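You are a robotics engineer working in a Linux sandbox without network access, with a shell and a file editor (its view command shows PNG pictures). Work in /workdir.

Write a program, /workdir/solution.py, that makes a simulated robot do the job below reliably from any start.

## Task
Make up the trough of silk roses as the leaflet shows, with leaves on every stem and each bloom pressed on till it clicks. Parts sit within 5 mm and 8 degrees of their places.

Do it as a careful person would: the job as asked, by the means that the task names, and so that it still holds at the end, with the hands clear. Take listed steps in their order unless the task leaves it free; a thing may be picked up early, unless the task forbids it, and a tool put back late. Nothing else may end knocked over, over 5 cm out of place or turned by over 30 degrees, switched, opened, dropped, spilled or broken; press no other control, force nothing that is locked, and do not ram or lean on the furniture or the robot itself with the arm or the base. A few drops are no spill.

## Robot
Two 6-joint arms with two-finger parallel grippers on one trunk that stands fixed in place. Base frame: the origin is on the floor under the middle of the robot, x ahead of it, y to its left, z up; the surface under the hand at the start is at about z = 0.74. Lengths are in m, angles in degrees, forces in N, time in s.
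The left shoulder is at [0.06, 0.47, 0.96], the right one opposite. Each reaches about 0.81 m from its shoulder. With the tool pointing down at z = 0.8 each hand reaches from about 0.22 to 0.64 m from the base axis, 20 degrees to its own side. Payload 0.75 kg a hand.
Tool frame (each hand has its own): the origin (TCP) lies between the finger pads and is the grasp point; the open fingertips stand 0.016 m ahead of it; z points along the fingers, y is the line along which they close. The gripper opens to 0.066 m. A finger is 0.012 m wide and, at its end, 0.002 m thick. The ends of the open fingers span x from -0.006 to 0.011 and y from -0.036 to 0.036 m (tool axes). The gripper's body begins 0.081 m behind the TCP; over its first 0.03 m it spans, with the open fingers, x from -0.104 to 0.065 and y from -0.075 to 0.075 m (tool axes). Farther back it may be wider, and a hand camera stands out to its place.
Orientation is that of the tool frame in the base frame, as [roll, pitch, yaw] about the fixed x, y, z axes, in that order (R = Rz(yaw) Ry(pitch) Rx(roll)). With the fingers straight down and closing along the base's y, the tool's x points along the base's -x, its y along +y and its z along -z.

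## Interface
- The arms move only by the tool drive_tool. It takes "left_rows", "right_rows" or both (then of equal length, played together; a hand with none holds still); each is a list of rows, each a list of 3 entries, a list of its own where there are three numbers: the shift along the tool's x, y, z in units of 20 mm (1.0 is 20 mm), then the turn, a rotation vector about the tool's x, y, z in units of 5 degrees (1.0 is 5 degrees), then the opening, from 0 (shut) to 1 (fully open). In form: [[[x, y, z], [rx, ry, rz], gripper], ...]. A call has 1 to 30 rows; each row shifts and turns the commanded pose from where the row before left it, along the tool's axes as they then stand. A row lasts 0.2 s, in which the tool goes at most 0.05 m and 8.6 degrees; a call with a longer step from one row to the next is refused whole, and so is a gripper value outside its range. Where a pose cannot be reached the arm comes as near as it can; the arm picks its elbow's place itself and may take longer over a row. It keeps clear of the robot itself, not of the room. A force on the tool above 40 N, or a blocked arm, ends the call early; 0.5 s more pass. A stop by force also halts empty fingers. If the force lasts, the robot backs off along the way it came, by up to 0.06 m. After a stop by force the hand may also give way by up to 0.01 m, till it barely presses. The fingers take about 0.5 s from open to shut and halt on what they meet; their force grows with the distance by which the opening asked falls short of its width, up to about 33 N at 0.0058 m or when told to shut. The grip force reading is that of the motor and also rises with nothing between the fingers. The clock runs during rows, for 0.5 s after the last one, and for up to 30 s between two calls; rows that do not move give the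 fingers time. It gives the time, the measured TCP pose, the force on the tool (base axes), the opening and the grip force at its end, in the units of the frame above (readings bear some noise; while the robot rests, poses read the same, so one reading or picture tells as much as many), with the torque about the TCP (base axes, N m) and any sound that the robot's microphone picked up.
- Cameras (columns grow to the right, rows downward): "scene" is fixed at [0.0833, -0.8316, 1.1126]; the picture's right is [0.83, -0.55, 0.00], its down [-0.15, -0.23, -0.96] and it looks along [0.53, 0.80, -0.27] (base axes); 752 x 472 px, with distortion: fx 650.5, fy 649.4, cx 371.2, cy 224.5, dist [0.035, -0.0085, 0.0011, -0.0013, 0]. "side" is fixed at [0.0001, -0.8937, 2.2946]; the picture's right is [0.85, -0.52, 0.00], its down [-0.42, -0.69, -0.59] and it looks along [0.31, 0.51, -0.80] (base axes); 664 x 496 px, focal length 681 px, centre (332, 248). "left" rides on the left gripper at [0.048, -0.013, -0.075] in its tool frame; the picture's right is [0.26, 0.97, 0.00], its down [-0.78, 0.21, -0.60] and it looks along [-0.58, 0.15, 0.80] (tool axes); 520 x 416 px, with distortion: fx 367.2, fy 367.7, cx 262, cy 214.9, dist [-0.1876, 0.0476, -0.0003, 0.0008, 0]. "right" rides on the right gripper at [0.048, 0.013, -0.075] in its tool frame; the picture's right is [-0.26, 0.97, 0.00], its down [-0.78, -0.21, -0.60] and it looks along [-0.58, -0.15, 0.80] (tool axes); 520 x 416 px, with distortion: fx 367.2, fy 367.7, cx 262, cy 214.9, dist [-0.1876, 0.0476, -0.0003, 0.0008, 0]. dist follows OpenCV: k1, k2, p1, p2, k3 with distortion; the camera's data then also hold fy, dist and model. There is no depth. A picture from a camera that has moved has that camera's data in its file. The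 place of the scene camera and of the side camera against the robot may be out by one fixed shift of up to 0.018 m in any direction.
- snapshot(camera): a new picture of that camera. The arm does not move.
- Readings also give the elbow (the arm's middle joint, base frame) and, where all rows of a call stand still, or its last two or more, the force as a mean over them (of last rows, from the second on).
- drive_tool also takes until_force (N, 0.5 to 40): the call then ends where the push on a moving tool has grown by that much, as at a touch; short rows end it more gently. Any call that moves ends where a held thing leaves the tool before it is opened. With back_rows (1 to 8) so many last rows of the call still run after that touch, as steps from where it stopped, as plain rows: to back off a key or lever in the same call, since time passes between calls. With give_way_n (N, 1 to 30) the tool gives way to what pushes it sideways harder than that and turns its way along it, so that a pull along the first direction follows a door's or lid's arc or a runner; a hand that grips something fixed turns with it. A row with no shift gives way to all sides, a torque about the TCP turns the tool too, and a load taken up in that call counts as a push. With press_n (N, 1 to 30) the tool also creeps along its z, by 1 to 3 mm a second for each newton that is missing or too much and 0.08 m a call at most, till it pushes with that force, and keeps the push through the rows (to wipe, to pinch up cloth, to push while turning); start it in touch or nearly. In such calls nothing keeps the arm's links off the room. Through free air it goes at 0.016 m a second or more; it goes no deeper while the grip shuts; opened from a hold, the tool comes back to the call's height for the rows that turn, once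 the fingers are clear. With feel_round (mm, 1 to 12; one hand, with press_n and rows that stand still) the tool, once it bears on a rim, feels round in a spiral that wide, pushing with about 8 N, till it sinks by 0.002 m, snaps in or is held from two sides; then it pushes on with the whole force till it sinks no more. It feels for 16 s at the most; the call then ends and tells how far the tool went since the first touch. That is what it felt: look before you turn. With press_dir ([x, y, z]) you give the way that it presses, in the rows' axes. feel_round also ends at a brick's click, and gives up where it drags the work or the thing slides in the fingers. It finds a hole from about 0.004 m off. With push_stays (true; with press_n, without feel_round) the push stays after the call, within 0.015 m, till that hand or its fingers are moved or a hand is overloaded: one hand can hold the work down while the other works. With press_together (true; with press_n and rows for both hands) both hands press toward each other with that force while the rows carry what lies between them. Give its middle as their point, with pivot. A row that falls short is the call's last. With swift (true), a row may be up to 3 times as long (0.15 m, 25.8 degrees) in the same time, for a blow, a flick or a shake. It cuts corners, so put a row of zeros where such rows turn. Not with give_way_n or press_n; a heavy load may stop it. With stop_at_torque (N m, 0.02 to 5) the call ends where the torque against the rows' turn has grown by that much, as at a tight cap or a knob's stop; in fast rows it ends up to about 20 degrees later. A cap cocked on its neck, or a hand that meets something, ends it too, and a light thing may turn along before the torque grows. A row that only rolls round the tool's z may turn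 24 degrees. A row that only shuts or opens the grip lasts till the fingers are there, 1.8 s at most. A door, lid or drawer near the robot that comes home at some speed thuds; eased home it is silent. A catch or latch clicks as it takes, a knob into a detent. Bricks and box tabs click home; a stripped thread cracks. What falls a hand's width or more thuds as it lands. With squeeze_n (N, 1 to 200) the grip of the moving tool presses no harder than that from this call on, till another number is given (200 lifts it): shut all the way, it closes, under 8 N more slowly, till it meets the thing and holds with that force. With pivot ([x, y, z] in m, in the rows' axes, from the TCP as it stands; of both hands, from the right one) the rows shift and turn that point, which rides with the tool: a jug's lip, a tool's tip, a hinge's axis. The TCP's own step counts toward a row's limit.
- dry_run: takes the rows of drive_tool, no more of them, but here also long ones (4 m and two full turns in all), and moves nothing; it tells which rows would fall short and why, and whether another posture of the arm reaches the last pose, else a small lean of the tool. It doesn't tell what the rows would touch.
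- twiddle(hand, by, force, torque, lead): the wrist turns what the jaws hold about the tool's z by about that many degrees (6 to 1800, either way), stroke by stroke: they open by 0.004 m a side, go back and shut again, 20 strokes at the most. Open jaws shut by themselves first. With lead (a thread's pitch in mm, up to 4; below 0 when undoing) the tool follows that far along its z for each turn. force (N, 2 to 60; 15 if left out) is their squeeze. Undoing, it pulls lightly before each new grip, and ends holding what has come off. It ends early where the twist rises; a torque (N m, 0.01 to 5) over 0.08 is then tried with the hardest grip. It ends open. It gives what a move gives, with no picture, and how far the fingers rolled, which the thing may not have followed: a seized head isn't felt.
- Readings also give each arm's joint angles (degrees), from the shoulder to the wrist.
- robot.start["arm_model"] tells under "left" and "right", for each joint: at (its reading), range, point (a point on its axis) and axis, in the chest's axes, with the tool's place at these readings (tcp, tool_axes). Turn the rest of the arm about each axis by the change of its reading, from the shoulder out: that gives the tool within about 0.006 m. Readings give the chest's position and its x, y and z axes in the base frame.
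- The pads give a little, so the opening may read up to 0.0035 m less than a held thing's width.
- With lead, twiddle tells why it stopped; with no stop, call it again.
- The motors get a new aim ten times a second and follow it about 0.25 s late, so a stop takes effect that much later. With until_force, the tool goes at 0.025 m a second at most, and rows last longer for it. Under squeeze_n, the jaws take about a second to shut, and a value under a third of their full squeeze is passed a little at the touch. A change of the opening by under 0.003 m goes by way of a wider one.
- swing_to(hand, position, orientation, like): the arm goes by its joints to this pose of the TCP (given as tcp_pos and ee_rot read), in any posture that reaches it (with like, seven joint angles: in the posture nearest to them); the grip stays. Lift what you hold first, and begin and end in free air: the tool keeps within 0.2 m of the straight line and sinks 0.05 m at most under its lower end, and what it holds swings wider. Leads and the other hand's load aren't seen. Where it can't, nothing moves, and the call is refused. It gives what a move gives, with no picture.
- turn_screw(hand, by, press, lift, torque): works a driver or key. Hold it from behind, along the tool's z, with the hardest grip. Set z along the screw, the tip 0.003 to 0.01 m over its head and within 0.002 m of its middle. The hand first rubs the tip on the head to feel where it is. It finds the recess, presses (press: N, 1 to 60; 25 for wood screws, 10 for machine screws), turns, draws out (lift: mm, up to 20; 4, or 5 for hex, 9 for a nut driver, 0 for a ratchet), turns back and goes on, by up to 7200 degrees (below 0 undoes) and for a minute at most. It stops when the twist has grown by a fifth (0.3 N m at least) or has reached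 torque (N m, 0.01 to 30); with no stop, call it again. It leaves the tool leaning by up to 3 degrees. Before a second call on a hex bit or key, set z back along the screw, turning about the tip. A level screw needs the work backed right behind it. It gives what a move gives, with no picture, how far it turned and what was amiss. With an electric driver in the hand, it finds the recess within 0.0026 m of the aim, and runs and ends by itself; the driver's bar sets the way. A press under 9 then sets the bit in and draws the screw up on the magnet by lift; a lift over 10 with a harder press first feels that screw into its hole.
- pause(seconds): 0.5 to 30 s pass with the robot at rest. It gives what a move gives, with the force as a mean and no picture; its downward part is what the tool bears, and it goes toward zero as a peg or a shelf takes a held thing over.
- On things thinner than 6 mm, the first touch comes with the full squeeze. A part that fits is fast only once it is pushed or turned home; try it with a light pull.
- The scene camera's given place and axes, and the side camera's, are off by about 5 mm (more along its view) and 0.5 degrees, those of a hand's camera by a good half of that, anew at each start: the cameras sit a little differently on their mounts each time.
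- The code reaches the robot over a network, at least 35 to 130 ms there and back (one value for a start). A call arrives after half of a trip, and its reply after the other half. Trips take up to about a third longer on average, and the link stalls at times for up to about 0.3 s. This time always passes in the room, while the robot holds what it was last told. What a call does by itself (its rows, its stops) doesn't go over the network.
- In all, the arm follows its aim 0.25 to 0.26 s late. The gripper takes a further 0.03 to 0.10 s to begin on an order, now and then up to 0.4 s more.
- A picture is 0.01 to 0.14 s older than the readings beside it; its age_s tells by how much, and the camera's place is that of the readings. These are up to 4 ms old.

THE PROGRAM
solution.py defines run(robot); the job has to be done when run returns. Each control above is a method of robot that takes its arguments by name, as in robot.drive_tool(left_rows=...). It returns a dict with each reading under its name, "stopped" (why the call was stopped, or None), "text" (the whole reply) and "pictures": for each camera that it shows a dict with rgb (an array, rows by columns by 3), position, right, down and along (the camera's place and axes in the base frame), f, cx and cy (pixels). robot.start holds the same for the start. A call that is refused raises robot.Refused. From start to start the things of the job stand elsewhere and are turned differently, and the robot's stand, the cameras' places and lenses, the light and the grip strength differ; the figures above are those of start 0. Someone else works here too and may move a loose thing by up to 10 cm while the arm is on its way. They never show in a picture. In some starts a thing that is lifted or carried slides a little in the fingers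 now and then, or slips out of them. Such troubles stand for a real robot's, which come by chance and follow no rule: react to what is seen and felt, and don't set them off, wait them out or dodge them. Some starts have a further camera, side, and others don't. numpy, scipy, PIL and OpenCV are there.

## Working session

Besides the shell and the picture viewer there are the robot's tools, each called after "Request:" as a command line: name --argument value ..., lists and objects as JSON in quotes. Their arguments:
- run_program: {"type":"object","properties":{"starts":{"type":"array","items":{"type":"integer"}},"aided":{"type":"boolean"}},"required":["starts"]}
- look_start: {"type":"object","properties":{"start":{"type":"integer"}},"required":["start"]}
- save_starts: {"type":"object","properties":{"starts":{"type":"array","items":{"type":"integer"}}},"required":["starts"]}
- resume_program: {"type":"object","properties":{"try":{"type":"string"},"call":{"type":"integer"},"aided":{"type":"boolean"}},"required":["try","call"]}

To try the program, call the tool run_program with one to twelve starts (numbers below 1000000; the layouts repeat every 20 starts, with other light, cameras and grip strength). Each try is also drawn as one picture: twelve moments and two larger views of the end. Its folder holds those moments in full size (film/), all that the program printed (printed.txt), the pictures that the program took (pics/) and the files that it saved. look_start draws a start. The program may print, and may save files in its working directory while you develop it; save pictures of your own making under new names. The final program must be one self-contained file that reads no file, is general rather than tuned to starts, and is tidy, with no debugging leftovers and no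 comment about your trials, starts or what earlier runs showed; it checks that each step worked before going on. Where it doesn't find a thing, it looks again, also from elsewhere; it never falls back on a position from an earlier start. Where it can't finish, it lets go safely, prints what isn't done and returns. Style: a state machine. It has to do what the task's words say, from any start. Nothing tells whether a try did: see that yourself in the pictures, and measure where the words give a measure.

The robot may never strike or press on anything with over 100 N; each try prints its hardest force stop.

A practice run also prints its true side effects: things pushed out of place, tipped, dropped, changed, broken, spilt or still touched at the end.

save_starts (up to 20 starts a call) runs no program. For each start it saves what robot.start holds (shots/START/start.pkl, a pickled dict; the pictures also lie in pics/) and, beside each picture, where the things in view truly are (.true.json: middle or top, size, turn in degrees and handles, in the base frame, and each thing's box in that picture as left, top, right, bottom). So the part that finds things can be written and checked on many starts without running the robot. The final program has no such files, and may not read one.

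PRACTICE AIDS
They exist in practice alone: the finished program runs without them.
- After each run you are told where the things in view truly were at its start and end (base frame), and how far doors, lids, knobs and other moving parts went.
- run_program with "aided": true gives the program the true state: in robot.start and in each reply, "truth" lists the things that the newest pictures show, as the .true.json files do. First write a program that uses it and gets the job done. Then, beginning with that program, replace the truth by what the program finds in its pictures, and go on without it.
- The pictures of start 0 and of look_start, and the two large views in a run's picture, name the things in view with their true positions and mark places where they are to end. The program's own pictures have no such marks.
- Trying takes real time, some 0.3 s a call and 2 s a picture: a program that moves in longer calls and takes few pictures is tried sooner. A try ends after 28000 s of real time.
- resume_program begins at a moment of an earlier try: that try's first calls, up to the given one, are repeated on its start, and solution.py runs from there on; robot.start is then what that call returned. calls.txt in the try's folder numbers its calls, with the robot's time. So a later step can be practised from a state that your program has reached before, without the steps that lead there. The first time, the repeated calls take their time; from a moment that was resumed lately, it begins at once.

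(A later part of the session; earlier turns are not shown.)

View /workdir/tmp/a.png

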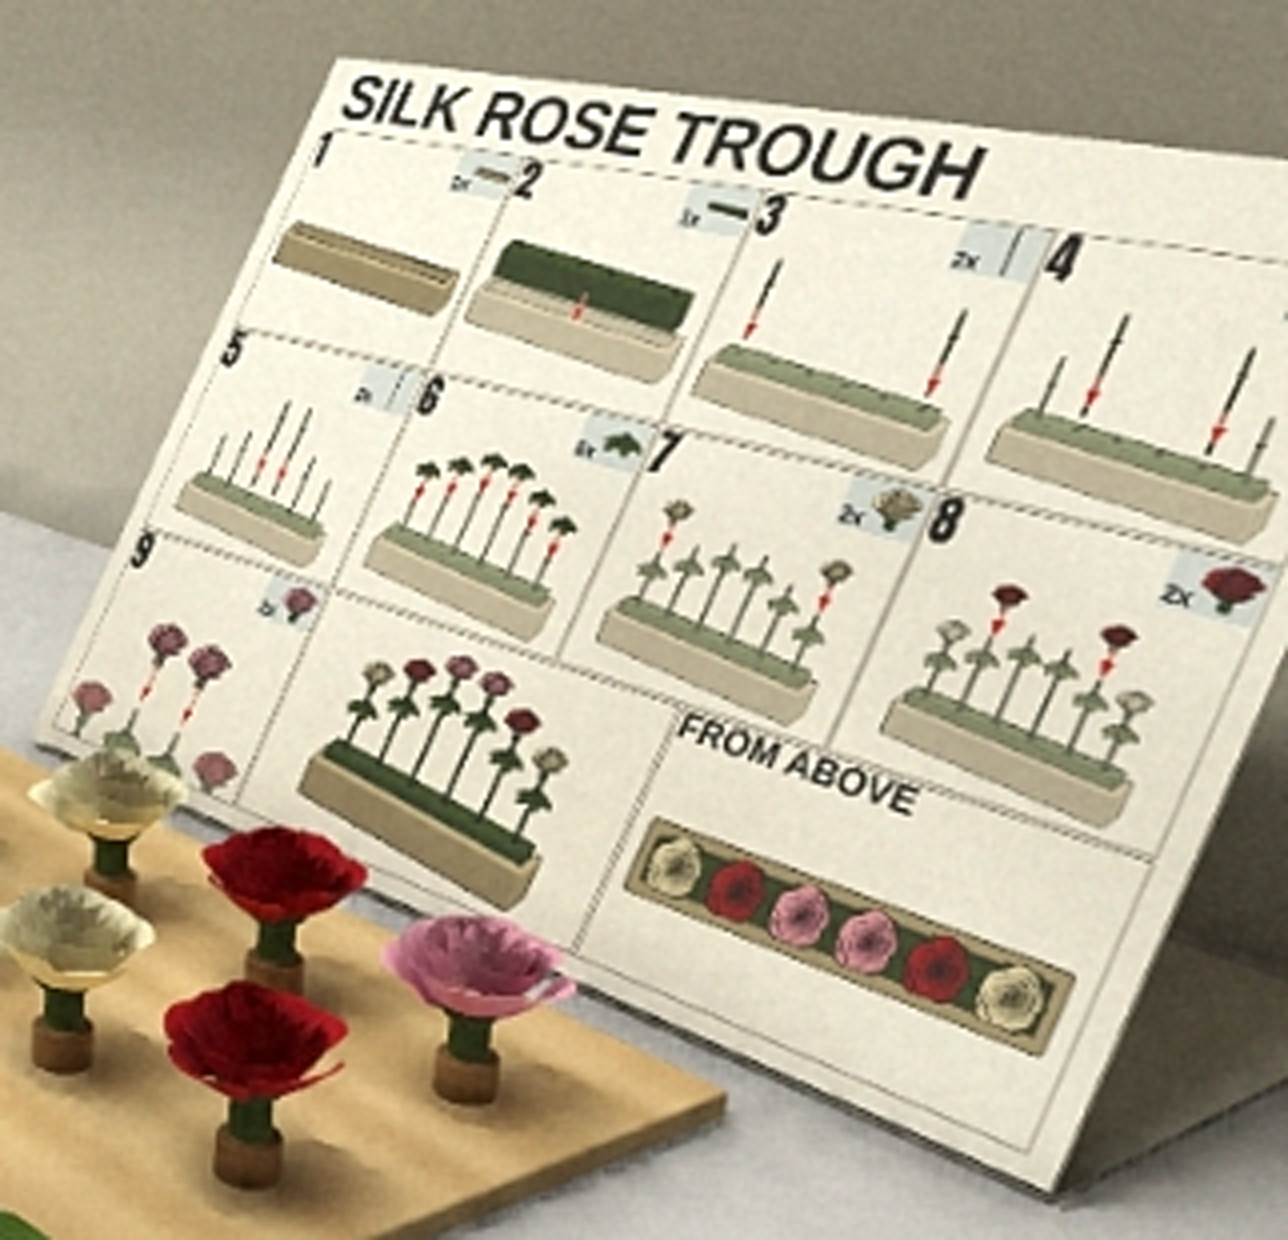

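View /workdir/tmp/b.png

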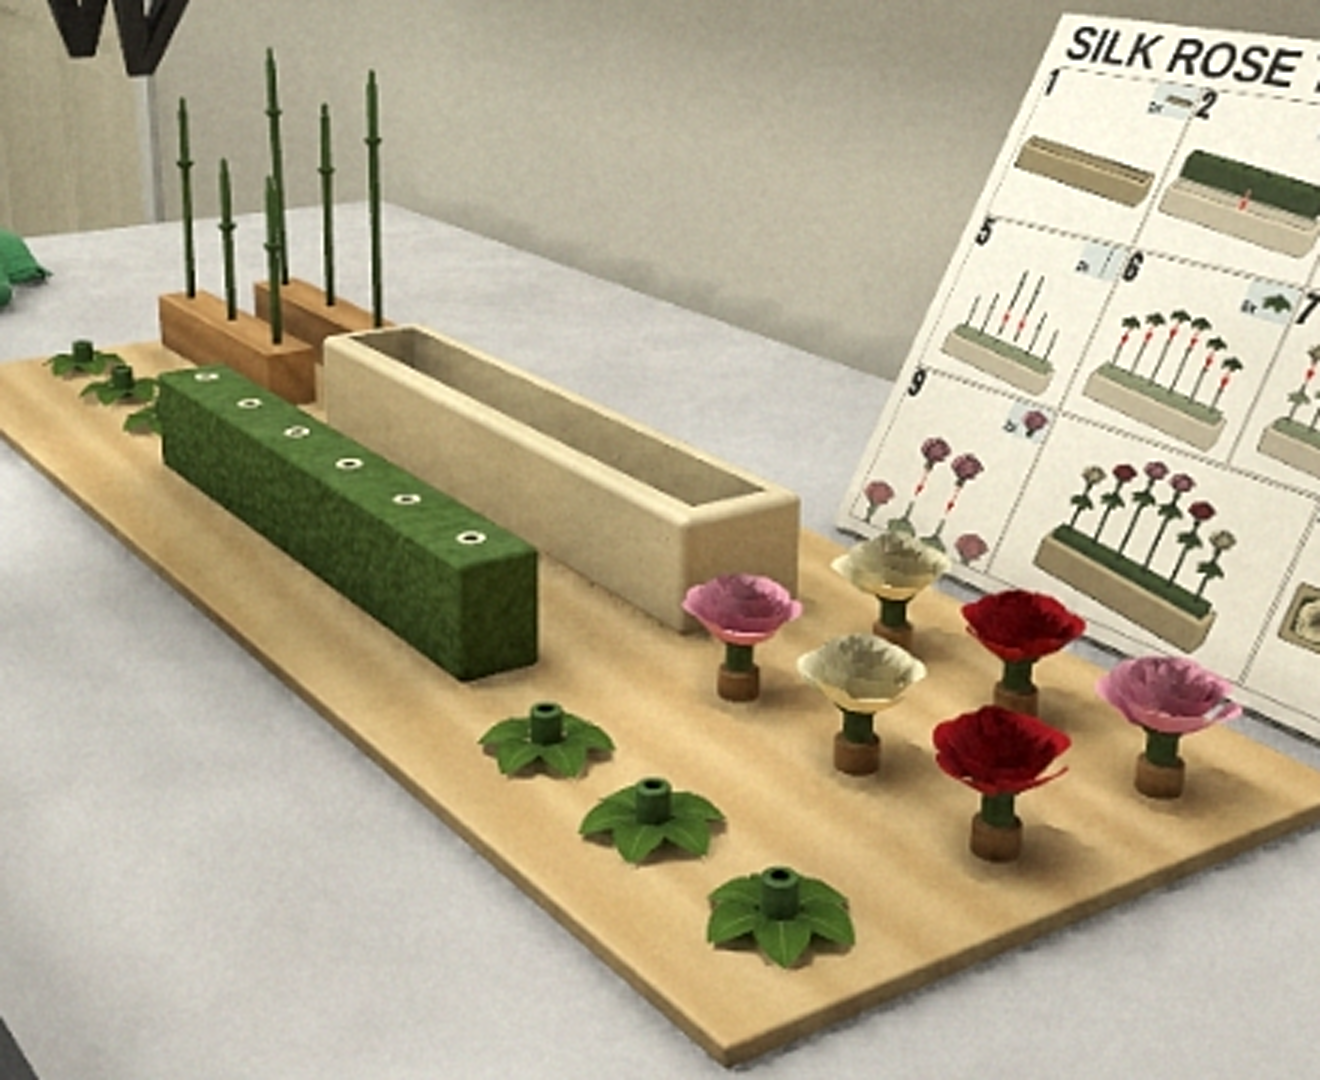

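View /workdir/tmp/scene0.png

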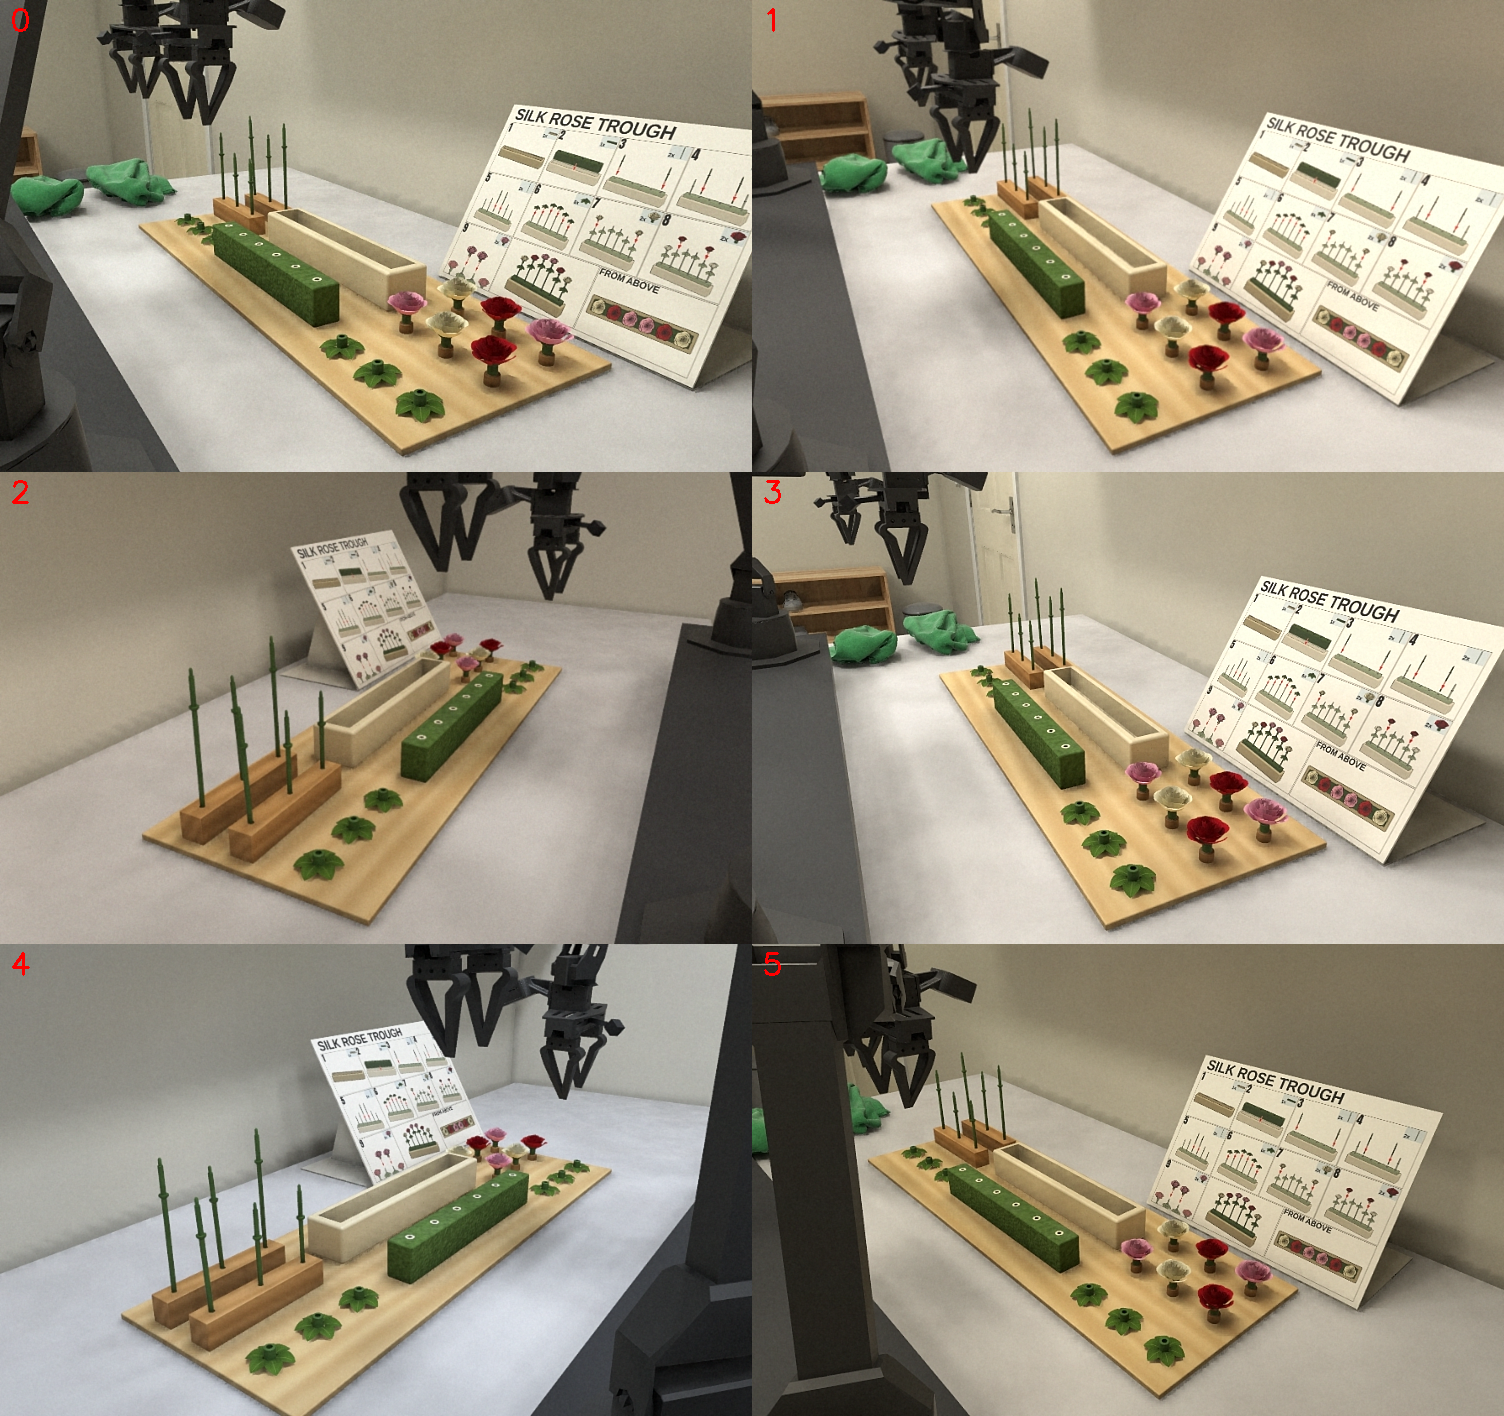

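View /workdir/tmp/scene6.png

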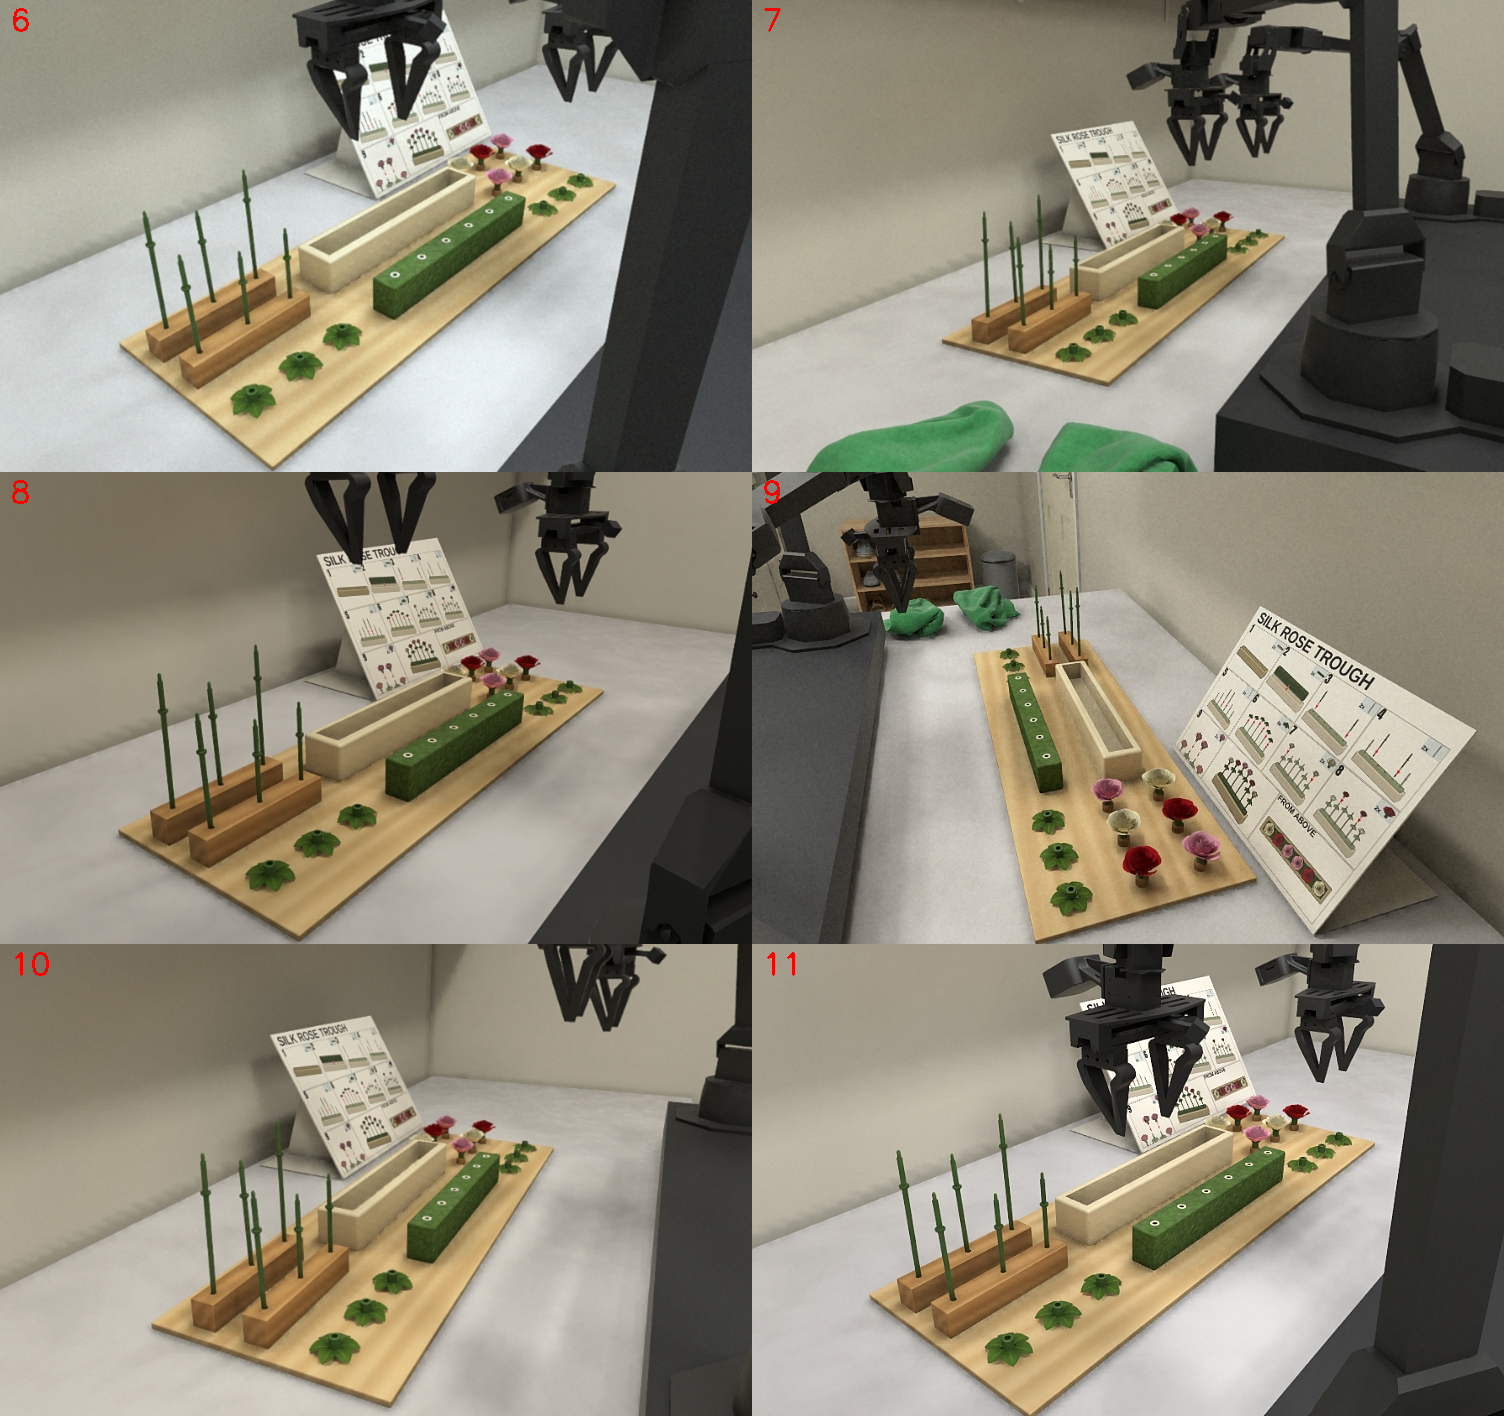

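View /workdir/tmp/scene12.png

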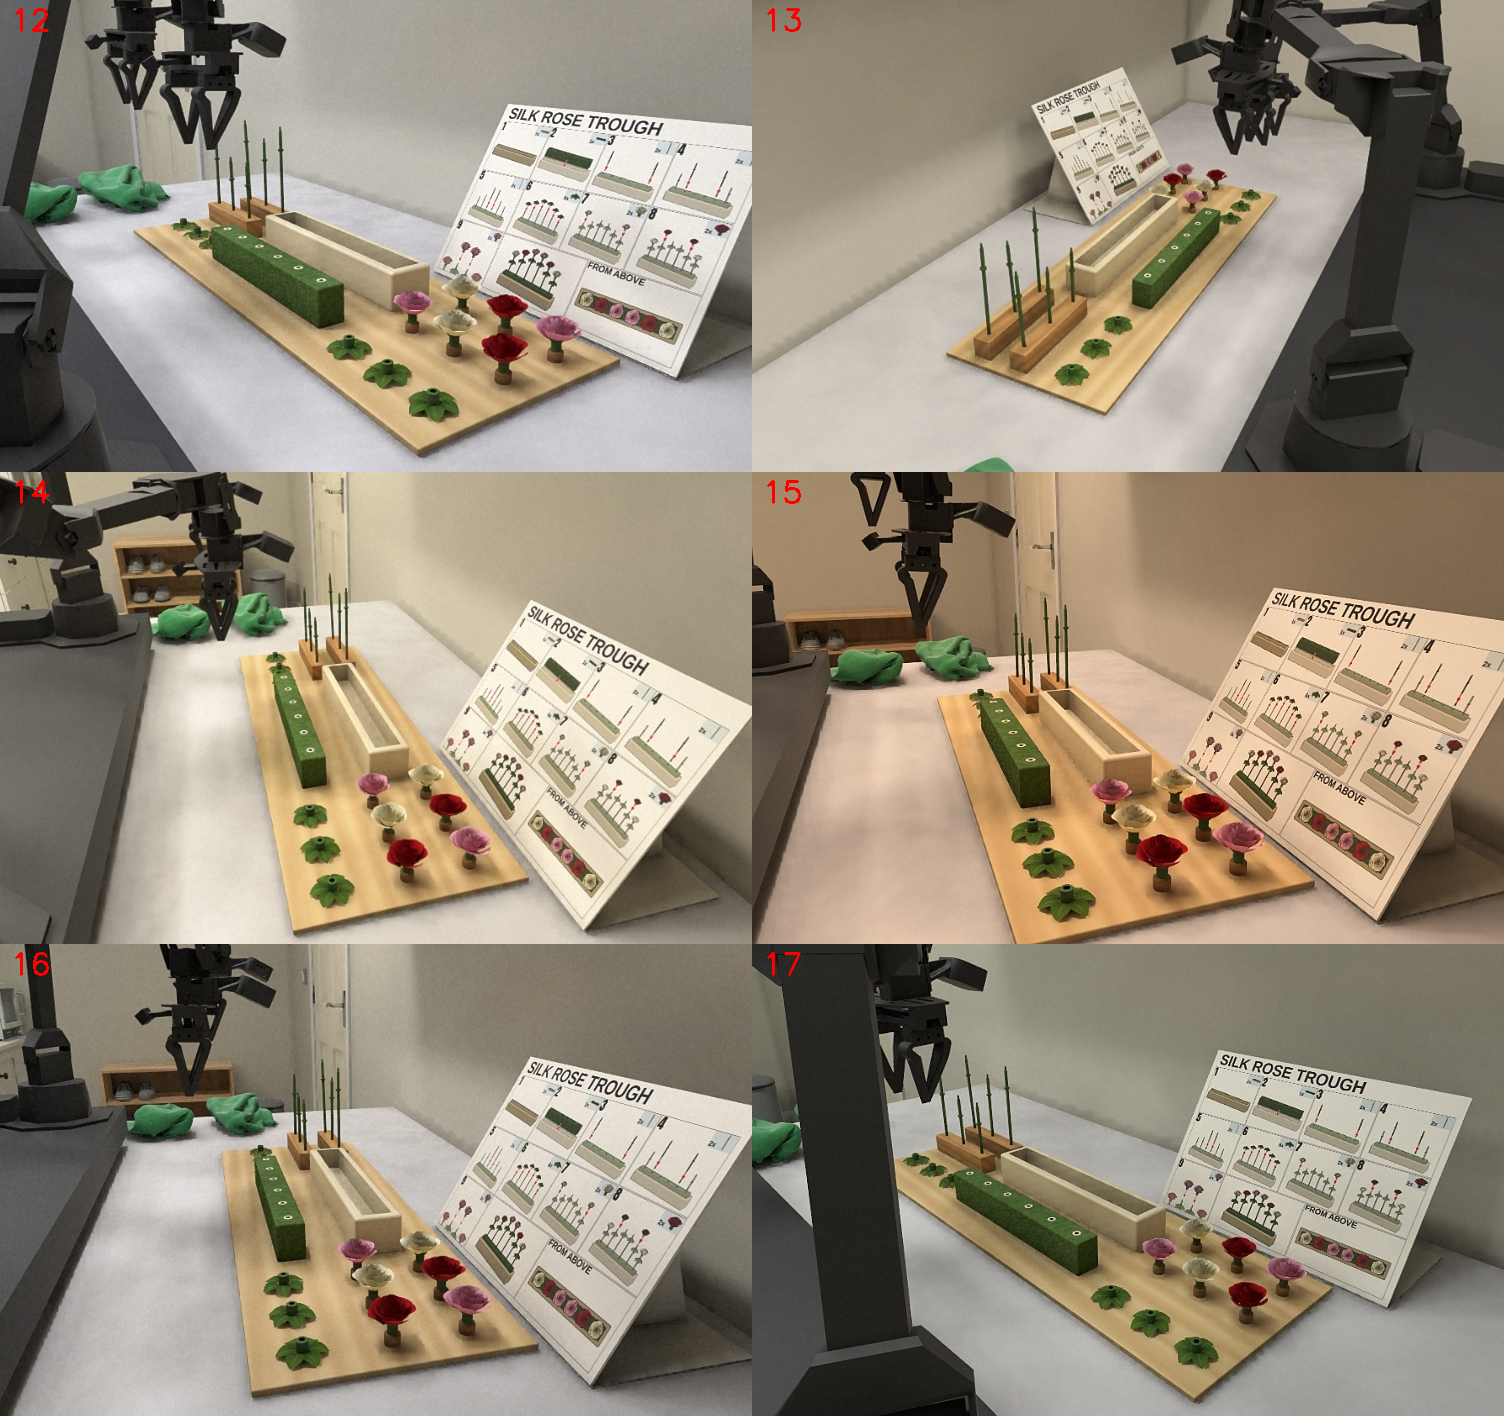

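```bash
cd /workdir; python3 -c "
import pickle,json,numpy as np
for i in range(20):
    s=pickle.load(open(f'shots/{i}/start.pkl','rb'))
    th=json.load(open(f'shots/{i}/pics/000_scene.true.json'))['things']
    print(i,'L',s['left_tcp_pos'],s['left_ee_rot'],'R',s['right_tcp_pos'],s['right_ee_rot'],s['chest position'],'scene',s['pictures']['scene']['position'],s['pictures']['scene']['f'],'side',s['pictures']['side']['position'], s['pictures']['left']['f'],s['pictures']['right']['f'])
    print('   ',[(t['name'].split()[0],t['centre'],t['yaw']) for t in th[:2]], len(th))
    print('   ',[(t['name'].split()[0][0],t['centre'][:2]) for t in th[2:]])
"
```

```text
0 L [0.3798, 0.3299, 1.0237] [179.7, -0.5, 179.9] R [0.3509, -0.049, 1.0215] [-179.4, -0.4, -179.9] [0.0, 0.0, 0.96] scene [ 0.0833 -0.8316  1.1126] 650.5 side [ 1.0000e-04 -8.9370e-01  2.2946e+00] 367.2 367.2
    [('stoneware', [0.58, 0.01, 0.778], -90.0), ('green', [0.46, 0.01, 0.776], -90.0)] 16
    [('s', [0.55, 0.343]), ('l', [0.47, 0.405]), ('m', [0.552, 0.416]), ('l', [0.47, 0.33]), ('l', [0.618, 0.415]), ('l', [0.47, 0.255]), ('l', [0.621, 0.271]), ('l', [0.44, -0.235]), ('m', [0.622, 0.344]), ('l', [0.44, -0.31]), ('s', [0.55, 0.271]), ('l', [0.44, -0.385]), ('c', [0.621, -0.235]), ('r', [0.536, -0.388])]
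1 L [0.3472, 0.2336, 1.0267] [179.6, -0.5, 179.9] R [0.3393, -0.0992, 0.9902] [-179.5, -0.3, 180.0] [-0.0001, 0.0, 0.96] scene [ 0.1607 -0.8544  1.1981] 589.2 side [ 0.045  -0.6445  1.9779] 367.2 367.2
    [('stoneware', [0.58, 0.01, 0.778], -90.0), ('green', [0.46, 0.01, 0.776], -90.0)] 16
    [('s', [0.55, 0.343]), ('l', [0.47, 0.405]), ('m', [0.552, 0.416]), ('l', [0.47, 0.33]), ('l', [0.618, 0.415]), ('l', [0.47, 0.255]), ('l', [0.621, 0.271]), ('l', [0.44, -0.235]), ('m', [0.622, 0.344]), ('l', [0.44, -0.31]), ('s', [0.55, 0.271]), ('l', [0.44, -0.385]), ('c', [0.621, -0.235]), ('r', [0.536, -0.388])]
2 L [0.3772, 0.307, 1.0779] [179.8, -0.6, -180.0] R [0.3517, -0.0428, 0.9884] [-179.2, -0.4, -179.9] [-0.0001, -0.0, 0.9602] scene [0.1639 0.8419 1.1591] 596.8 side [ 0.6521 -0.693   1.5832] 367.2 367.2
    [('stoneware', [0.58, 0.01, 0.778], -90.0), ('green', [0.46, 0.01, 0.776], -90.0)] 16
    [('s', [0.55, 0.343]), ('l', [0.47, 0.405]), ('m', [0.551, 0.417]), ('l', [0.47, 0.33]), ('l', [0.618, 0.415]), ('l', [0.47, 0.255]), ('l', [0.621, 0.271]), ('l', [0.44, -0.235]), ('m', [0.621, 0.345]), ('l', [0.44, -0.31]), ('s', [0.55, 0.271]), ('l', [0.44, -0.385]), ('c', [0.621, -0.235]), ('r', [0.536, -0.388])]
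3 L [0.2678, 0.768, 1.0253] [-178.4, -1.2, -179.9] R [0.2875, -0.0352, 1.0559] [-179.3, -0.3, -179.9] [-0.0001, 0.0, 0.96] scene [ 0.1877 -0.8438  1.1827] 575.2 side [0.2484 1.0391 1.5582] 367.2 367.2
    [('stoneware', [0.58, 0.01, 0.778], -90.0), ('green', [0.46, 0.01, 0.776], -90.0)] 16
    [('s', [0.55, 0.343]), ('l', [0.47, 0.405]), ('m', [0.552, 0.416]), ('l', [0.47, 0.33]), ('l', [0.618, 0.415]), ('l', [0.47, 0.255]), ('l', [0.621, 0.271]), ('l', [0.44, -0.235]), ('m', [0.622, 0.344]), ('l', [0.44, -0.31]), ('s', [0.55, 0.271]), ('l', [0.44, -0.385]), ('c', [0.621, -0.235]), ('r', [0.536, -0.388])]
4 L [0.3414, 0.2421, 1.0858] [179.6, -0.3, 179.9] R [0.3461, -0.0736, 0.9889] [-179.3, -0.5, -179.9] [-0.0001, -0.0001, 0.96] scene [0.0274 0.7696 1.1719] 626.6 side [-0.1992 -0.9006  2.1895] 367.2 367.2
    [('stoneware', [0.578, 0.006, 0.778], -90.0), ('green', [0.458, 0.006, 0.776], -90.0)] 16
    [('s', [0.549, 0.339]), ('l', [0.469, 0.401]), ('m', [0.551, 0.412]), ('l', [0.469, 0.326]), ('l', [0.617, 0.41]), ('l', [0.469, 0.251]), ('l', [0.619, 0.266]), ('l', [0.437, -0.239]), ('m', [0.621, 0.34]), ('l', [0.436, -0.314]), ('s', [0.549, 0.267]), ('l', [0.436, -0.389]), ('c', [0.618, -0.24]), ('r', [0.532, -0.392])]
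5 L [0.3413, 0.2418, 1.0301] [179.6, -0.5, -180.0] R [0.2834, -0.0632, 1.0546] [-179.3, -0.3, -179.9] [-0.0, -0.0, 0.9601] scene [ 0.0208 -0.7497  1.2887] 576.0 side [0.1041 0.5372 1.6125] 367.2 367.2
    [('stoneware', [0.58, 0.01, 0.778], -90.0), ('green', [0.46, 0.01, 0.776], -90.0)] 16
    [('s', [0.55, 0.343]), ('l', [0.47, 0.405]), ('m', [0.551, 0.417]), ('l', [0.47, 0.33]), ('l', [0.618, 0.415]), ('l', [0.47, 0.255]), ('l', [0.621, 0.271]), ('l', [0.44, -0.235]), ('m', [0.621, 0.345]), ('l', [0.44, -0.31]), ('s', [0.55, 0.271]), ('l', [0.44, -0.385]), ('c', [0.621, -0.235]), ('r', [0.536, -0.388])]
6 L [0.3845, 0.2914, 1.0872] [179.6, -0.5, 180.0] R [0.3464, -0.073, 1.0336] [-179.4, -0.4, -179.9] [-0.0, 0.0001, 0.9601] scene [0.0188 0.7211 1.2929] 631.9 side [-0.0496 -0.6024  1.9434] 367.2 367.2
    [('stoneware', [0.58, 0.01, 0.778], -90.0), ('green', [0.46, 0.01, 0.776], -90.0)] 16
    [('s', [0.55, 0.343]), ('l', [0.47, 0.405]), ('m', [0.552, 0.416]), ('l', [0.47, 0.33]), ('l', [0.618, 0.415]), ('l', [0.47, 0.255]), ('l', [0.621, 0.271]), ('l', [0.44, -0.235]), ('m', [0.622, 0.344]), ('l', [0.44, -0.31]), ('s', [0.55, 0.271]), ('l', [0.44, -0.385]), ('c', [0.621, -0.235]), ('r', [0.536, -0.388])]
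7 L [0.3609, 0.2107, 1.0328] [179.7, -0.5, 180.0] R [0.349, -0.0575, 1.0104] [-179.3, -0.5, -179.9] [0.0, -0.0, 0.96] scene [-0.0235  1.1485  1.175 ] 655.7 side [ 0.3048 -0.7557  1.5047] 367.2 367.2
    [('stoneware', [0.58, 0.01, 0.778], -90.0), ('green', [0.46, 0.01, 0.776], -90.0)] 16
    [('s', [0.55, 0.343]), ('l', [0.47, 0.405]), ('m', [0.551, 0.417]), ('l', [0.47, 0.33]), ('l', [0.618, 0.415]), ('l', [0.47, 0.255]), ('l', [0.621, 0.271]), ('l', [0.44, -0.235]), ('m', [0.621, 0.345]), ('l', [0.44, -0.31]), ('s', [0.55, 0.271]), ('l', [0.44, -0.385]), ('c', [0.621, -0.235]), ('r', [0.536, -0.388])]
8 L [0.3925, 0.3264, 1.1008] [179.8, -0.7, 180.0] R [0.3495, -0.0563, 1.0099] [-179.3, -0.5, -179.9] [0.0001, 0.0002, 0.96] scene [0.0429 0.7808 1.1669] 621.5 side [ 0.2309 -0.7694  1.4482] 367.2 367.2
    [('stoneware', [0.58, 0.01, 0.778], -90.0), ('green', [0.46, 0.01, 0.776], -90.0)] 16
    [('s', [0.55, 0.343]), ('l', [0.47, 0.405]), ('m', [0.551, 0.417]), ('l', [0.47, 0.33]), ('l', [0.618, 0.415]), ('l', [0.47, 0.255]), ('l', [0.621, 0.271]), ('l', [0.44, -0.235]), ('m', [0.621, 0.345]), ('l', [0.44, -0.31]), ('s', [0.55, 0.271]), ('l', [0.44, -0.385]), ('c', [0.621, -0.235]), ('r', [0.536, -0.388])]
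9 L [0.2658, 0.7648, 1.0963] [-179.4, -0.6, -179.9] R [0.2874, -0.0377, 1.0618] [-179.3, -0.4, -179.9] [-0.0001, -0.0, 0.96] scene [ 0.3419 -0.8754  1.3131] 532.4 side [-0.0089 -0.3549  1.7882] 367.2 367.2
    [('stoneware', [0.58, 0.01, 0.778], -90.0), ('green', [0.46, 0.01, 0.776], -90.0)] 16
    [('s', [0.55, 0.343]), ('l', [0.47, 0.405]), ('m', [0.552, 0.416]), ('l', [0.47, 0.33]), ('l', [0.618, 0.415]), ('l', [0.47, 0.255]), ('l', [0.621, 0.271]), ('l', [0.44, -0.235]), ('m', [0.622, 0.344]), ('l', [0.44, -0.31]), ('s', [0.55, 0.271]), ('l', [0.44, -0.385]), ('c', [0.621, -0.235]), ('r', [0.536, -0.388])]
10 L [0.2938, 0.1986, 1.0971] [179.5, -0.3, 180.0] R [0.2801, -0.0757, 1.0571] [-179.4, -0.2, -180.0] [0.0, 0.0, 0.9599] scene [0.1961 0.8632 1.1551] 599.0 side [ 0.238  -0.6155  1.5953] 367.2 367.2
    [('stoneware', [0.58, 0.01, 0.778], -90.0), ('green', [0.46, 0.01, 0.776], -90.0)] 16
    [('s', [0.55, 0.343]), ('l', [0.47, 0.405]), ('m', [0.552, 0.416]), ('l', [0.47, 0.33]), ('l', [0.618, 0.415]), ('l', [0.47, 0.255]), ('l', [0.621, 0.271]), ('l', [0.44, -0.235]), ('m', [0.622, 0.344]), ('l', [0.44, -0.31]), ('s', [0.55, 0.271]), ('l', [0.44, -0.385]), ('c', [0.621, -0.235]), ('r', [0.536, -0.388])]
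11 L [0.3841, 0.2838, 1.015] [179.6, -0.5, 180.0] R [0.3468, -0.069, 0.9893] [-179.4, -0.4, -179.9] [-0.0, -0.0002, 0.9599] scene [0.0116 0.7419 1.2353] 629.8 side [ 0.1688 -0.5356  1.6664] 367.2 367.2
    [('stoneware', [0.58, 0.01, 0.778], -90.0), ('green', [0.46, 0.01, 0.776], -90.0)] 16
    [('s', [0.55, 0.343]), ('l', [0.47, 0.405]), ('m', [0.552, 0.416]), ('l', [0.47, 0.33]), ('l', [0.618, 0.415]), ('l', [0.47, 0.255]), ('l', [0.621, 0.271]), ('l', [0.44, -0.235]), ('m', [0.622, 0.344]), ('l', [0.44, -0.31]), ('s', [0.55, 0.271]), ('l', [0.44, -0.385]), ('c', [0.621, -0.235]), ('r', [0.536, -0.388])]
12 L [0.3476, 0.2333, 1.0193] [179.6, -0.4, -180.0] R [0.3523, -0.0327, 0.9885] [-179.2, -0.5, -179.9] [-0.0001, 0.0001, 0.96] scene [ 0.0616 -0.7975  1.0977] 637.8 side [-0.0696 -0.9119  2.2297] 367.2 367.2
    [('stoneware', [0.58, 0.01, 0.778], -90.0), ('green', [0.46, 0.01, 0.776], -90.0)] 16
    [('s', [0.55, 0.343]), ('l', [0.47, 0.405]), ('m', [0.552, 0.416]), ('l', [0.47, 0.33]), ('l', [0.618, 0.415]), ('l', [0.47, 0.255]), ('l', [0.621, 0.271]), ('l', [0.44, -0.235]), ('m', [0.622, 0.344]), ('l', [0.44, -0.31]), ('s', [0.55, 0.271]), ('l', [0.44, -0.385]), ('c', [0.621, -0.235]), ('r', [0.536, -0.388])]
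13 L [0.3002, 0.1887, 1.0994] [179.5, -0.3, -180.0] R [0.3397, -0.1, 1.0127] [-179.4, -0.4, 180.0] [-0.0001, -0.0001, 0.9599] scene [0.0242 1.0924 1.4204] 655.7 side [-0.0745 -0.7417  1.8141] 367.2 367.2
    [('stoneware', [0.58, 0.01, 0.778], -90.0), ('green', [0.46, 0.01, 0.776], -90.0)] 16
    [('s', [0.55, 0.343]), ('l', [0.47, 0.405]), ('m', [0.552, 0.416]), ('l', [0.47, 0.33]), ('l', [0.618, 0.415]), ('l', [0.47, 0.255]), ('l', [0.621, 0.271]), ('l', [0.44, -0.235]), ('m', [0.622, 0.344]), ('l', [0.44, -0.31]), ('s', [0.55, 0.271]), ('l', [0.44, -0.385]), ('c', [0.621, -0.235]), ('r', [0.536, -0.388])]
14 L [0.3419, 0.2405, 1.0379] [179.6, -0.6, -180.0] R [0.3519, -0.0353, 0.9884] [-179.2, -0.4, -179.9] [-0.0001, 0.0, 0.96] scene [ 0.3555 -0.8872  1.2587] 547.9 side [ 0.686  -0.5498  1.6951] 367.2 367.2
    [('stoneware', [0.58, 0.01, 0.778], -90.0), ('green', [0.46, 0.01, 0.776], -90.0)] 16
    [('s', [0.55, 0.343]), ('l', [0.47, 0.405]), ('m', [0.551, 0.417]), ('l', [0.47, 0.33]), ('l', [0.618, 0.415]), ('l', [0.47, 0.255]), ('l', [0.621, 0.271]), ('l', [0.44, -0.235]), ('m', [0.621, 0.345]), ('l', [0.44, -0.31]), ('s', [0.55, 0.271]), ('l', [0.44, -0.385]), ('c', [0.621, -0.235]), ('r', [0.536, -0.388])]
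15 L [0.2995, 0.1893, 1.1092] [179.6, -0.5, 180.0] R [0.348, -0.0656, 0.9888] [-179.3, -0.4, -180.0] [0.0001, -0.0, 0.96] scene [ 0.3019 -0.9048  1.0933] 628.9 side [0.3654 0.9945 1.7449] 367.2 367.2
    [('stoneware', [0.58, 0.01, 0.778], -90.0), ('green', [0.46, 0.01, 0.776], -90.0)] 16
    [('s', [0.55, 0.343]), ('l', [0.47, 0.405]), ('m', [0.552, 0.416]), ('l', [0.47, 0.33]), ('l', [0.618, 0.415]), ('l', [0.47, 0.255]), ('l', [0.621, 0.271]), ('l', [0.44, -0.235]), ('m', [0.622, 0.344]), ('l', [0.44, -0.31]), ('s', [0.55, 0.271]), ('l', [0.44, -0.385]), ('c', [0.621, -0.235]), ('r', [0.536, -0.388])]
16 L [0.3852, 0.2718, 1.023] [179.7, -0.5, -180.0] R [0.3457, -0.0765, 0.989] [-179.3, -0.3, 179.9] [-0.0, 0.0, 0.96] scene [ 0.3637 -0.9111  1.1203] 609.7 side [ 0.2825 -0.5174  1.6962] 367.2 367.2
    [('stoneware', [0.58, 0.01, 0.778], -90.0), ('green', [0.46, 0.01, 0.776], -90.0)] 16
    [('s', [0.55, 0.343]), ('l', [0.47, 0.405]), ('m', [0.552, 0.416]), ('l', [0.47, 0.33]), ('l', [0.618, 0.415]), ('l', [0.47, 0.255]), ('l', [0.621, 0.271]), ('l', [0.44, -0.235]), ('m', [0.622, 0.344]), ('l', [0.44, -0.31]), ('s', [0.55, 0.271]), ('l', [0.44, -0.385]), ('c', [0.621, -0.235]), ('r', [0.536, -0.388])]
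17 L [0.4077, 0.327, 1.0686] [179.7, -0.5, -180.0] R [0.2832, -0.0633, 1.0467] [-179.4, -0.3, -180.0] [-0.0, -0.0002, 0.96] scene [-0.004  -0.7419  1.2457] 591.8 side [-0.2171 -0.8017  2.2541] 367.2 367.2
    [('stoneware', [0.58, 0.01, 0.778], -90.0), ('green', [0.46, 0.01, 0.776], -90.0)] 16
    [('s', [0.55, 0.343]), ('l', [0.47, 0.405]), ('m', [0.552, 0.416]), ('l', [0.47, 0.33]), ('l', [0.618, 0.415]), ('l', [0.47, 0.255]), ('l', [0.621, 0.271]), ('l', [0.44, -0.235]), ('m', [0.622, 0.344]), ('l', [0.44, -0.31]), ('s', [0.55, 0.271]), ('l', [0.44, -0.385]), ('c', [0.621, -0.235]), ('r', [0.536, -0.388])]
18 L [0.343, 0.2395, 1.0411] [179.6, -0.5, -180.0] R [0.2827, -0.0635, 1.0546] [-179.3, -0.4, -179.9] [0.0001, 0.0001, 0.9602] scene [0.0075 0.7743 1.1554] 637.1 side [ 0.3212 -0.7012  1.5487] 367.2 367.2
    [('stoneware', [0.58, 0.01, 0.778], -90.0), ('green', [0.46, 0.01, 0.776], -90.0)] 16
    [('s', [0.55, 0.343]), ('l', [0.47, 0.405]), ('m', [0.551, 0.417]), ('l', [0.47, 0.33]), ('l', [0.618, 0.415]), ('l', [0.47, 0.255]), ('l', [0.621, 0.271]), ('l', [0.44, -0.235]), ('m', [0.621, 0.345]), ('l', [0.44, -0.31]), ('s', [0.55, 0.271]), ('l', [0.44, -0.385]), ('c', [0.621, -0.235]), ('r', [0.536, -0.388])]
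19 L [0.2896, 0.2051, 1.1096] [179.5, -0.4, 180.0] R [0.3462, -0.0727, 0.9895] [-179.4, -0.5, -179.9] [0.0, -0.0, 0.96] scene [ 0.3809 -0.9027  1.1793] 575.4 side [0.3625 0.7151 1.5334] 367.2 367.2
    [('stoneware', [0.58, 0.01, 0.778], -90.0), ('green', [0.46, 0.01, 0.776], -90.0)] 16
    [('s', [0.55, 0.343]), ('l', [0.47, 0.405]), ('m', [0.552, 0.416]), ('l', [0.47, 0.33]), ('l', [0.618, 0.415]), ('l', [0.47, 0.255]), ('l', [0.621, 0.271]), ('l', [0.44, -0.235]), ('m', [0.622, 0.344]), ('l', [0.44, -0.31]), ('s', [0.55, 0.271]), ('l', [0.44, -0.385]), ('c', [0.621, -0.235]), ('r', [0.536, -0.388])]
```

```bash
mkdir -p /workdir/dev && cd /workdir && cat > dev/base0.py <<'EOF'
import time, pickle, os
import numpy as np, cv2
from scipy.spatial.transform import Rotation as Rot
np.set_printoptions(precision=4, suppress=True, linewidth=160)
def rpy(a): return Rot.from_euler('xyz', a, degrees=True).as_matrix()
def rv(v): return Rot.from_rotvec(v).as_matrix()
def logR(R): return Rot.from_matrix(R).as_rotvec()
def unit(v): v=np.asarray(v,float); return v/np.linalg.norm(v)
SH={'left':np.array([.06,.47,.96]),'right':np.array([.06,-.47,.96])}
def toolR(az,dip,roll=0):
    az,dip=np.radians(az),np.radians(dip)
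    z=np.array([np.cos(az)*np.cos(dip),np.sin(az)*np.cos(dip),-np.sin(dip)])
    y=np.array([-np.sin(az),np.cos(az),0]); x=np.cross(y,z)
    return np.column_stack([x,y,z])@rv([0,0,np.radians(roll)])
def azim(h,p): d=np.asarray(p)-SH[h]; return np.degrees(np.arctan2(d[1],d[0]))
class Kin:
    def __init__(s,start,h):
        m=start['arm_model'][h]; idx=[0,1,3,4,5,6]; c=np.array(start['chest position'])
        s.at=np.radians(np.array(m['at'])[idx]); s.rng=np.radians(np.array(m['range'])[idx])
        s.pt=np.array(m['point'])[idx]+c; s.ax=np.array([unit(a) for a in np.array(m['axis'])[idx]])
        s.tcp=np.array(m['tcp'])+c; u,_,vt=np.linalg.svd(np.array(m['tool_axes']).T); s.R0=u@vt
    def fk(s,q,full=False):
        R=np.eye(3); t=np.zeros(3); P=[];A=[]
        for i in range(6):
            P.append(R@s.pt[i]+t); A.append(R@s.ax[i])
            Ri=rv(s.ax[i]*(q[i]-s.at[i])); t=t+R@(s.pt[i]-Ri@s.pt[i]); R=R@Ri
        p=R@s.tcp+t
        if full: return p,R@s.R0,np.array(P),np.array(A)
        return p,R@s.R0
    def jac(s,q):
        p,R,P,A=s.fk(q,True); return p,R,np.vstack([np.cross(A,p-P).T,A.T])
    def ik(s,p,R,q0):
        q=np.array(q0,float)
        for _ in range(200):
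            pp,RR,J=s.jac(q); e=np.r_[p-pp,.2*logR(R@RR.T)]; J[3:]*=.2
            if np.linalg.norm(e)<1e-5: break
            dq=np.linalg.solve(J.T@J+1e-5*np.eye(6),J.T@e); dq*=min(1,.3/np.abs(dq).max())
            q=np.clip(q+dq,s.rng[:,0],s.rng[:,1])
        return q,np.linalg.norm(e)
class Bot:
    def __init__(s,robot):
        s.r=robot; s.last=robot.start; s.log=[]; s.n=0
        s.cmd={h:s.pose(h) for h in SH}; s.grip={h:1.0 for h in SH}
        s.kin={h:Kin(robot.start,h) for h in SH}
    def pose(s,h): return np.array(s.last[h+'_tcp_pos']),rpy(s.last[h+'_ee_rot'])
    def q(s,h): return np.radians(np.array(s.last[h+'_joint angles'])[[0,1,3,4,5,6]])
    def rows(s,h,p,R,n,g):
        p0,R0=s.cmd[h]; w=logR(R0.T@R)/n; out=[]; Rk=R0
        for k in range(n):
            out.append([list(map(float,Rk.T@(p-p0)/n/.02)),list(map(float,np.degrees(w)/5)),float(g)]); Rk=Rk@rv(w)
        return out
    def go(s,tg,step=.03,turn=7,still=0,tag='',**kw):
        n=1
        for h,(p,R) in tg.items():
            p0,R0=s.cmd[h]; n=max(n,int(np.ceil(np.linalg.norm(p-p0)/step)),int(np.ceil(np.degrees(np.linalg.norm(logR(R0.T@R)))/turn)))
        rows={h+'_rows':s.rows(h,np.array(p),R,n,s.grip[h])+[[[0,0,0],[0,0,0],s.grip[h]]]*still for h,(p,R) in tg.items()}
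        for k in range(0,n+still,30):
            t0=time.time(); s.last=s.r.drive_tool(**{a:b[k:k+30] for a,b in rows.items()},**kw)
        for h,(p,R) in tg.items(): s.cmd[h]=(np.array(p),R)
        s.rec(tag)
        for h in tg:
            pp,RR=s.pose(h); print(f"{tag} t={s.last['t']} {h} at {pp} err {(pp-s.cmd[h][0])*1000} rot {np.degrees(logR(RR@s.cmd[h][1].T))} F {s.last[h+'_wrist_force']} w {s.last[h+'_gripper_width']} q {s.last[h+'_joint angles']} stop {s.last['stopped']}")
        return s.last
    def rec(s,tag):
        s.log.append((tag,{k:v for k,v in s.last.items() if k!='pictures'},dict(s.cmd)))
    def snap(s,cam,name=None):
        r=s.r.snapshot(camera=cam); pic=r['pictures'][cam]
        name=name or f'{s.n:03d}'; s.n+=1
        pickle.dump({'pic':dict(pic),'state':{k:v for k,v in s.last.items() if k!='pictures'},'truth':r.get('truth'),'cam':cam},open(f'p_{name}_{cam}.pkl','wb'))
        return pic
    def save(s): pickle.dump(s.log,open('log.pkl','wb'))
EOF
cat > dev/e1.py <<'EOF'
def run(robot):
    b=Bot(robot)
    print([k for k in dir(robot) if not k.startswith('_')])
    t0=time.time(); r=robot.drive_tool(left_rows=[[[0,0,0],[0,0,0],1]]); print(time.time()-t0,r.keys(),type(r['pictures']),list(r['pictures'].keys())); print(r['text'])
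    t0=time.time(); r=robot.snapshot(camera='left'); print(time.time()-t0,r.keys(),list(r['pictures'].keys())); print(r['text'])
    r=robot.dry_run(left_rows=[[[-20,0,0],[0,0,0],1]]); print(r)
    pl=np.array([.42,.33,.90]); pr=np.array([.50,-.30,.95])
    b.go({'left':(pl,toolR(0,90)),'right':(pr,toolR(0,80))},tag='a')
    b.snap('left'); b.snap('right')
    b.go({'left':(np.array([.47,.33,.82]),toolR(0,90)),'right':(np.array([.58,-.30,.93]),toolR(0,70))},tag='b')
    b.snap('left'); b.snap('right')
    b.go({'left':(np.array([.45,.33,.90]),toolR(-20,45)),'right':(np.array([.45,-.30,.86]),toolR(20,60))},tag='c')
    b.snap('left'); b.snap('right'); b.snap('scene')
    b.grip['left']=0.1; b.grip['right']=0
    b.go({'left':(np.array([.50,.20,.93]),toolR(-35,45)),'right':(np.array([.50,-.12,.90]),toolR(38,60))},tag='d')
    b.snap('left'); b.snap('right')
    b.go({'left':(np.array([.56,.10,.93]),toolR(-36,30)),'right':(np.array([.56,-.08,.90]),toolR(38,30))},tag='e')
    b.snap('left'); b.snap('right'); b.snap('scene'); b.snap('side')
    # small steps
    for ax in range(3):
        for sg in [1]*6+[-1]*10+[1]*4:
            d=np.zeros(3); d[ax]=sg*.001
            b.go({h:(b.cmd[h][0]+d,b.cmd[h][1]) for h in SH},tag=f's{ax}')
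    b.save()
EOF
cat dev/base0.py dev/e1.py > solution.py
```

```text
(no output)
```

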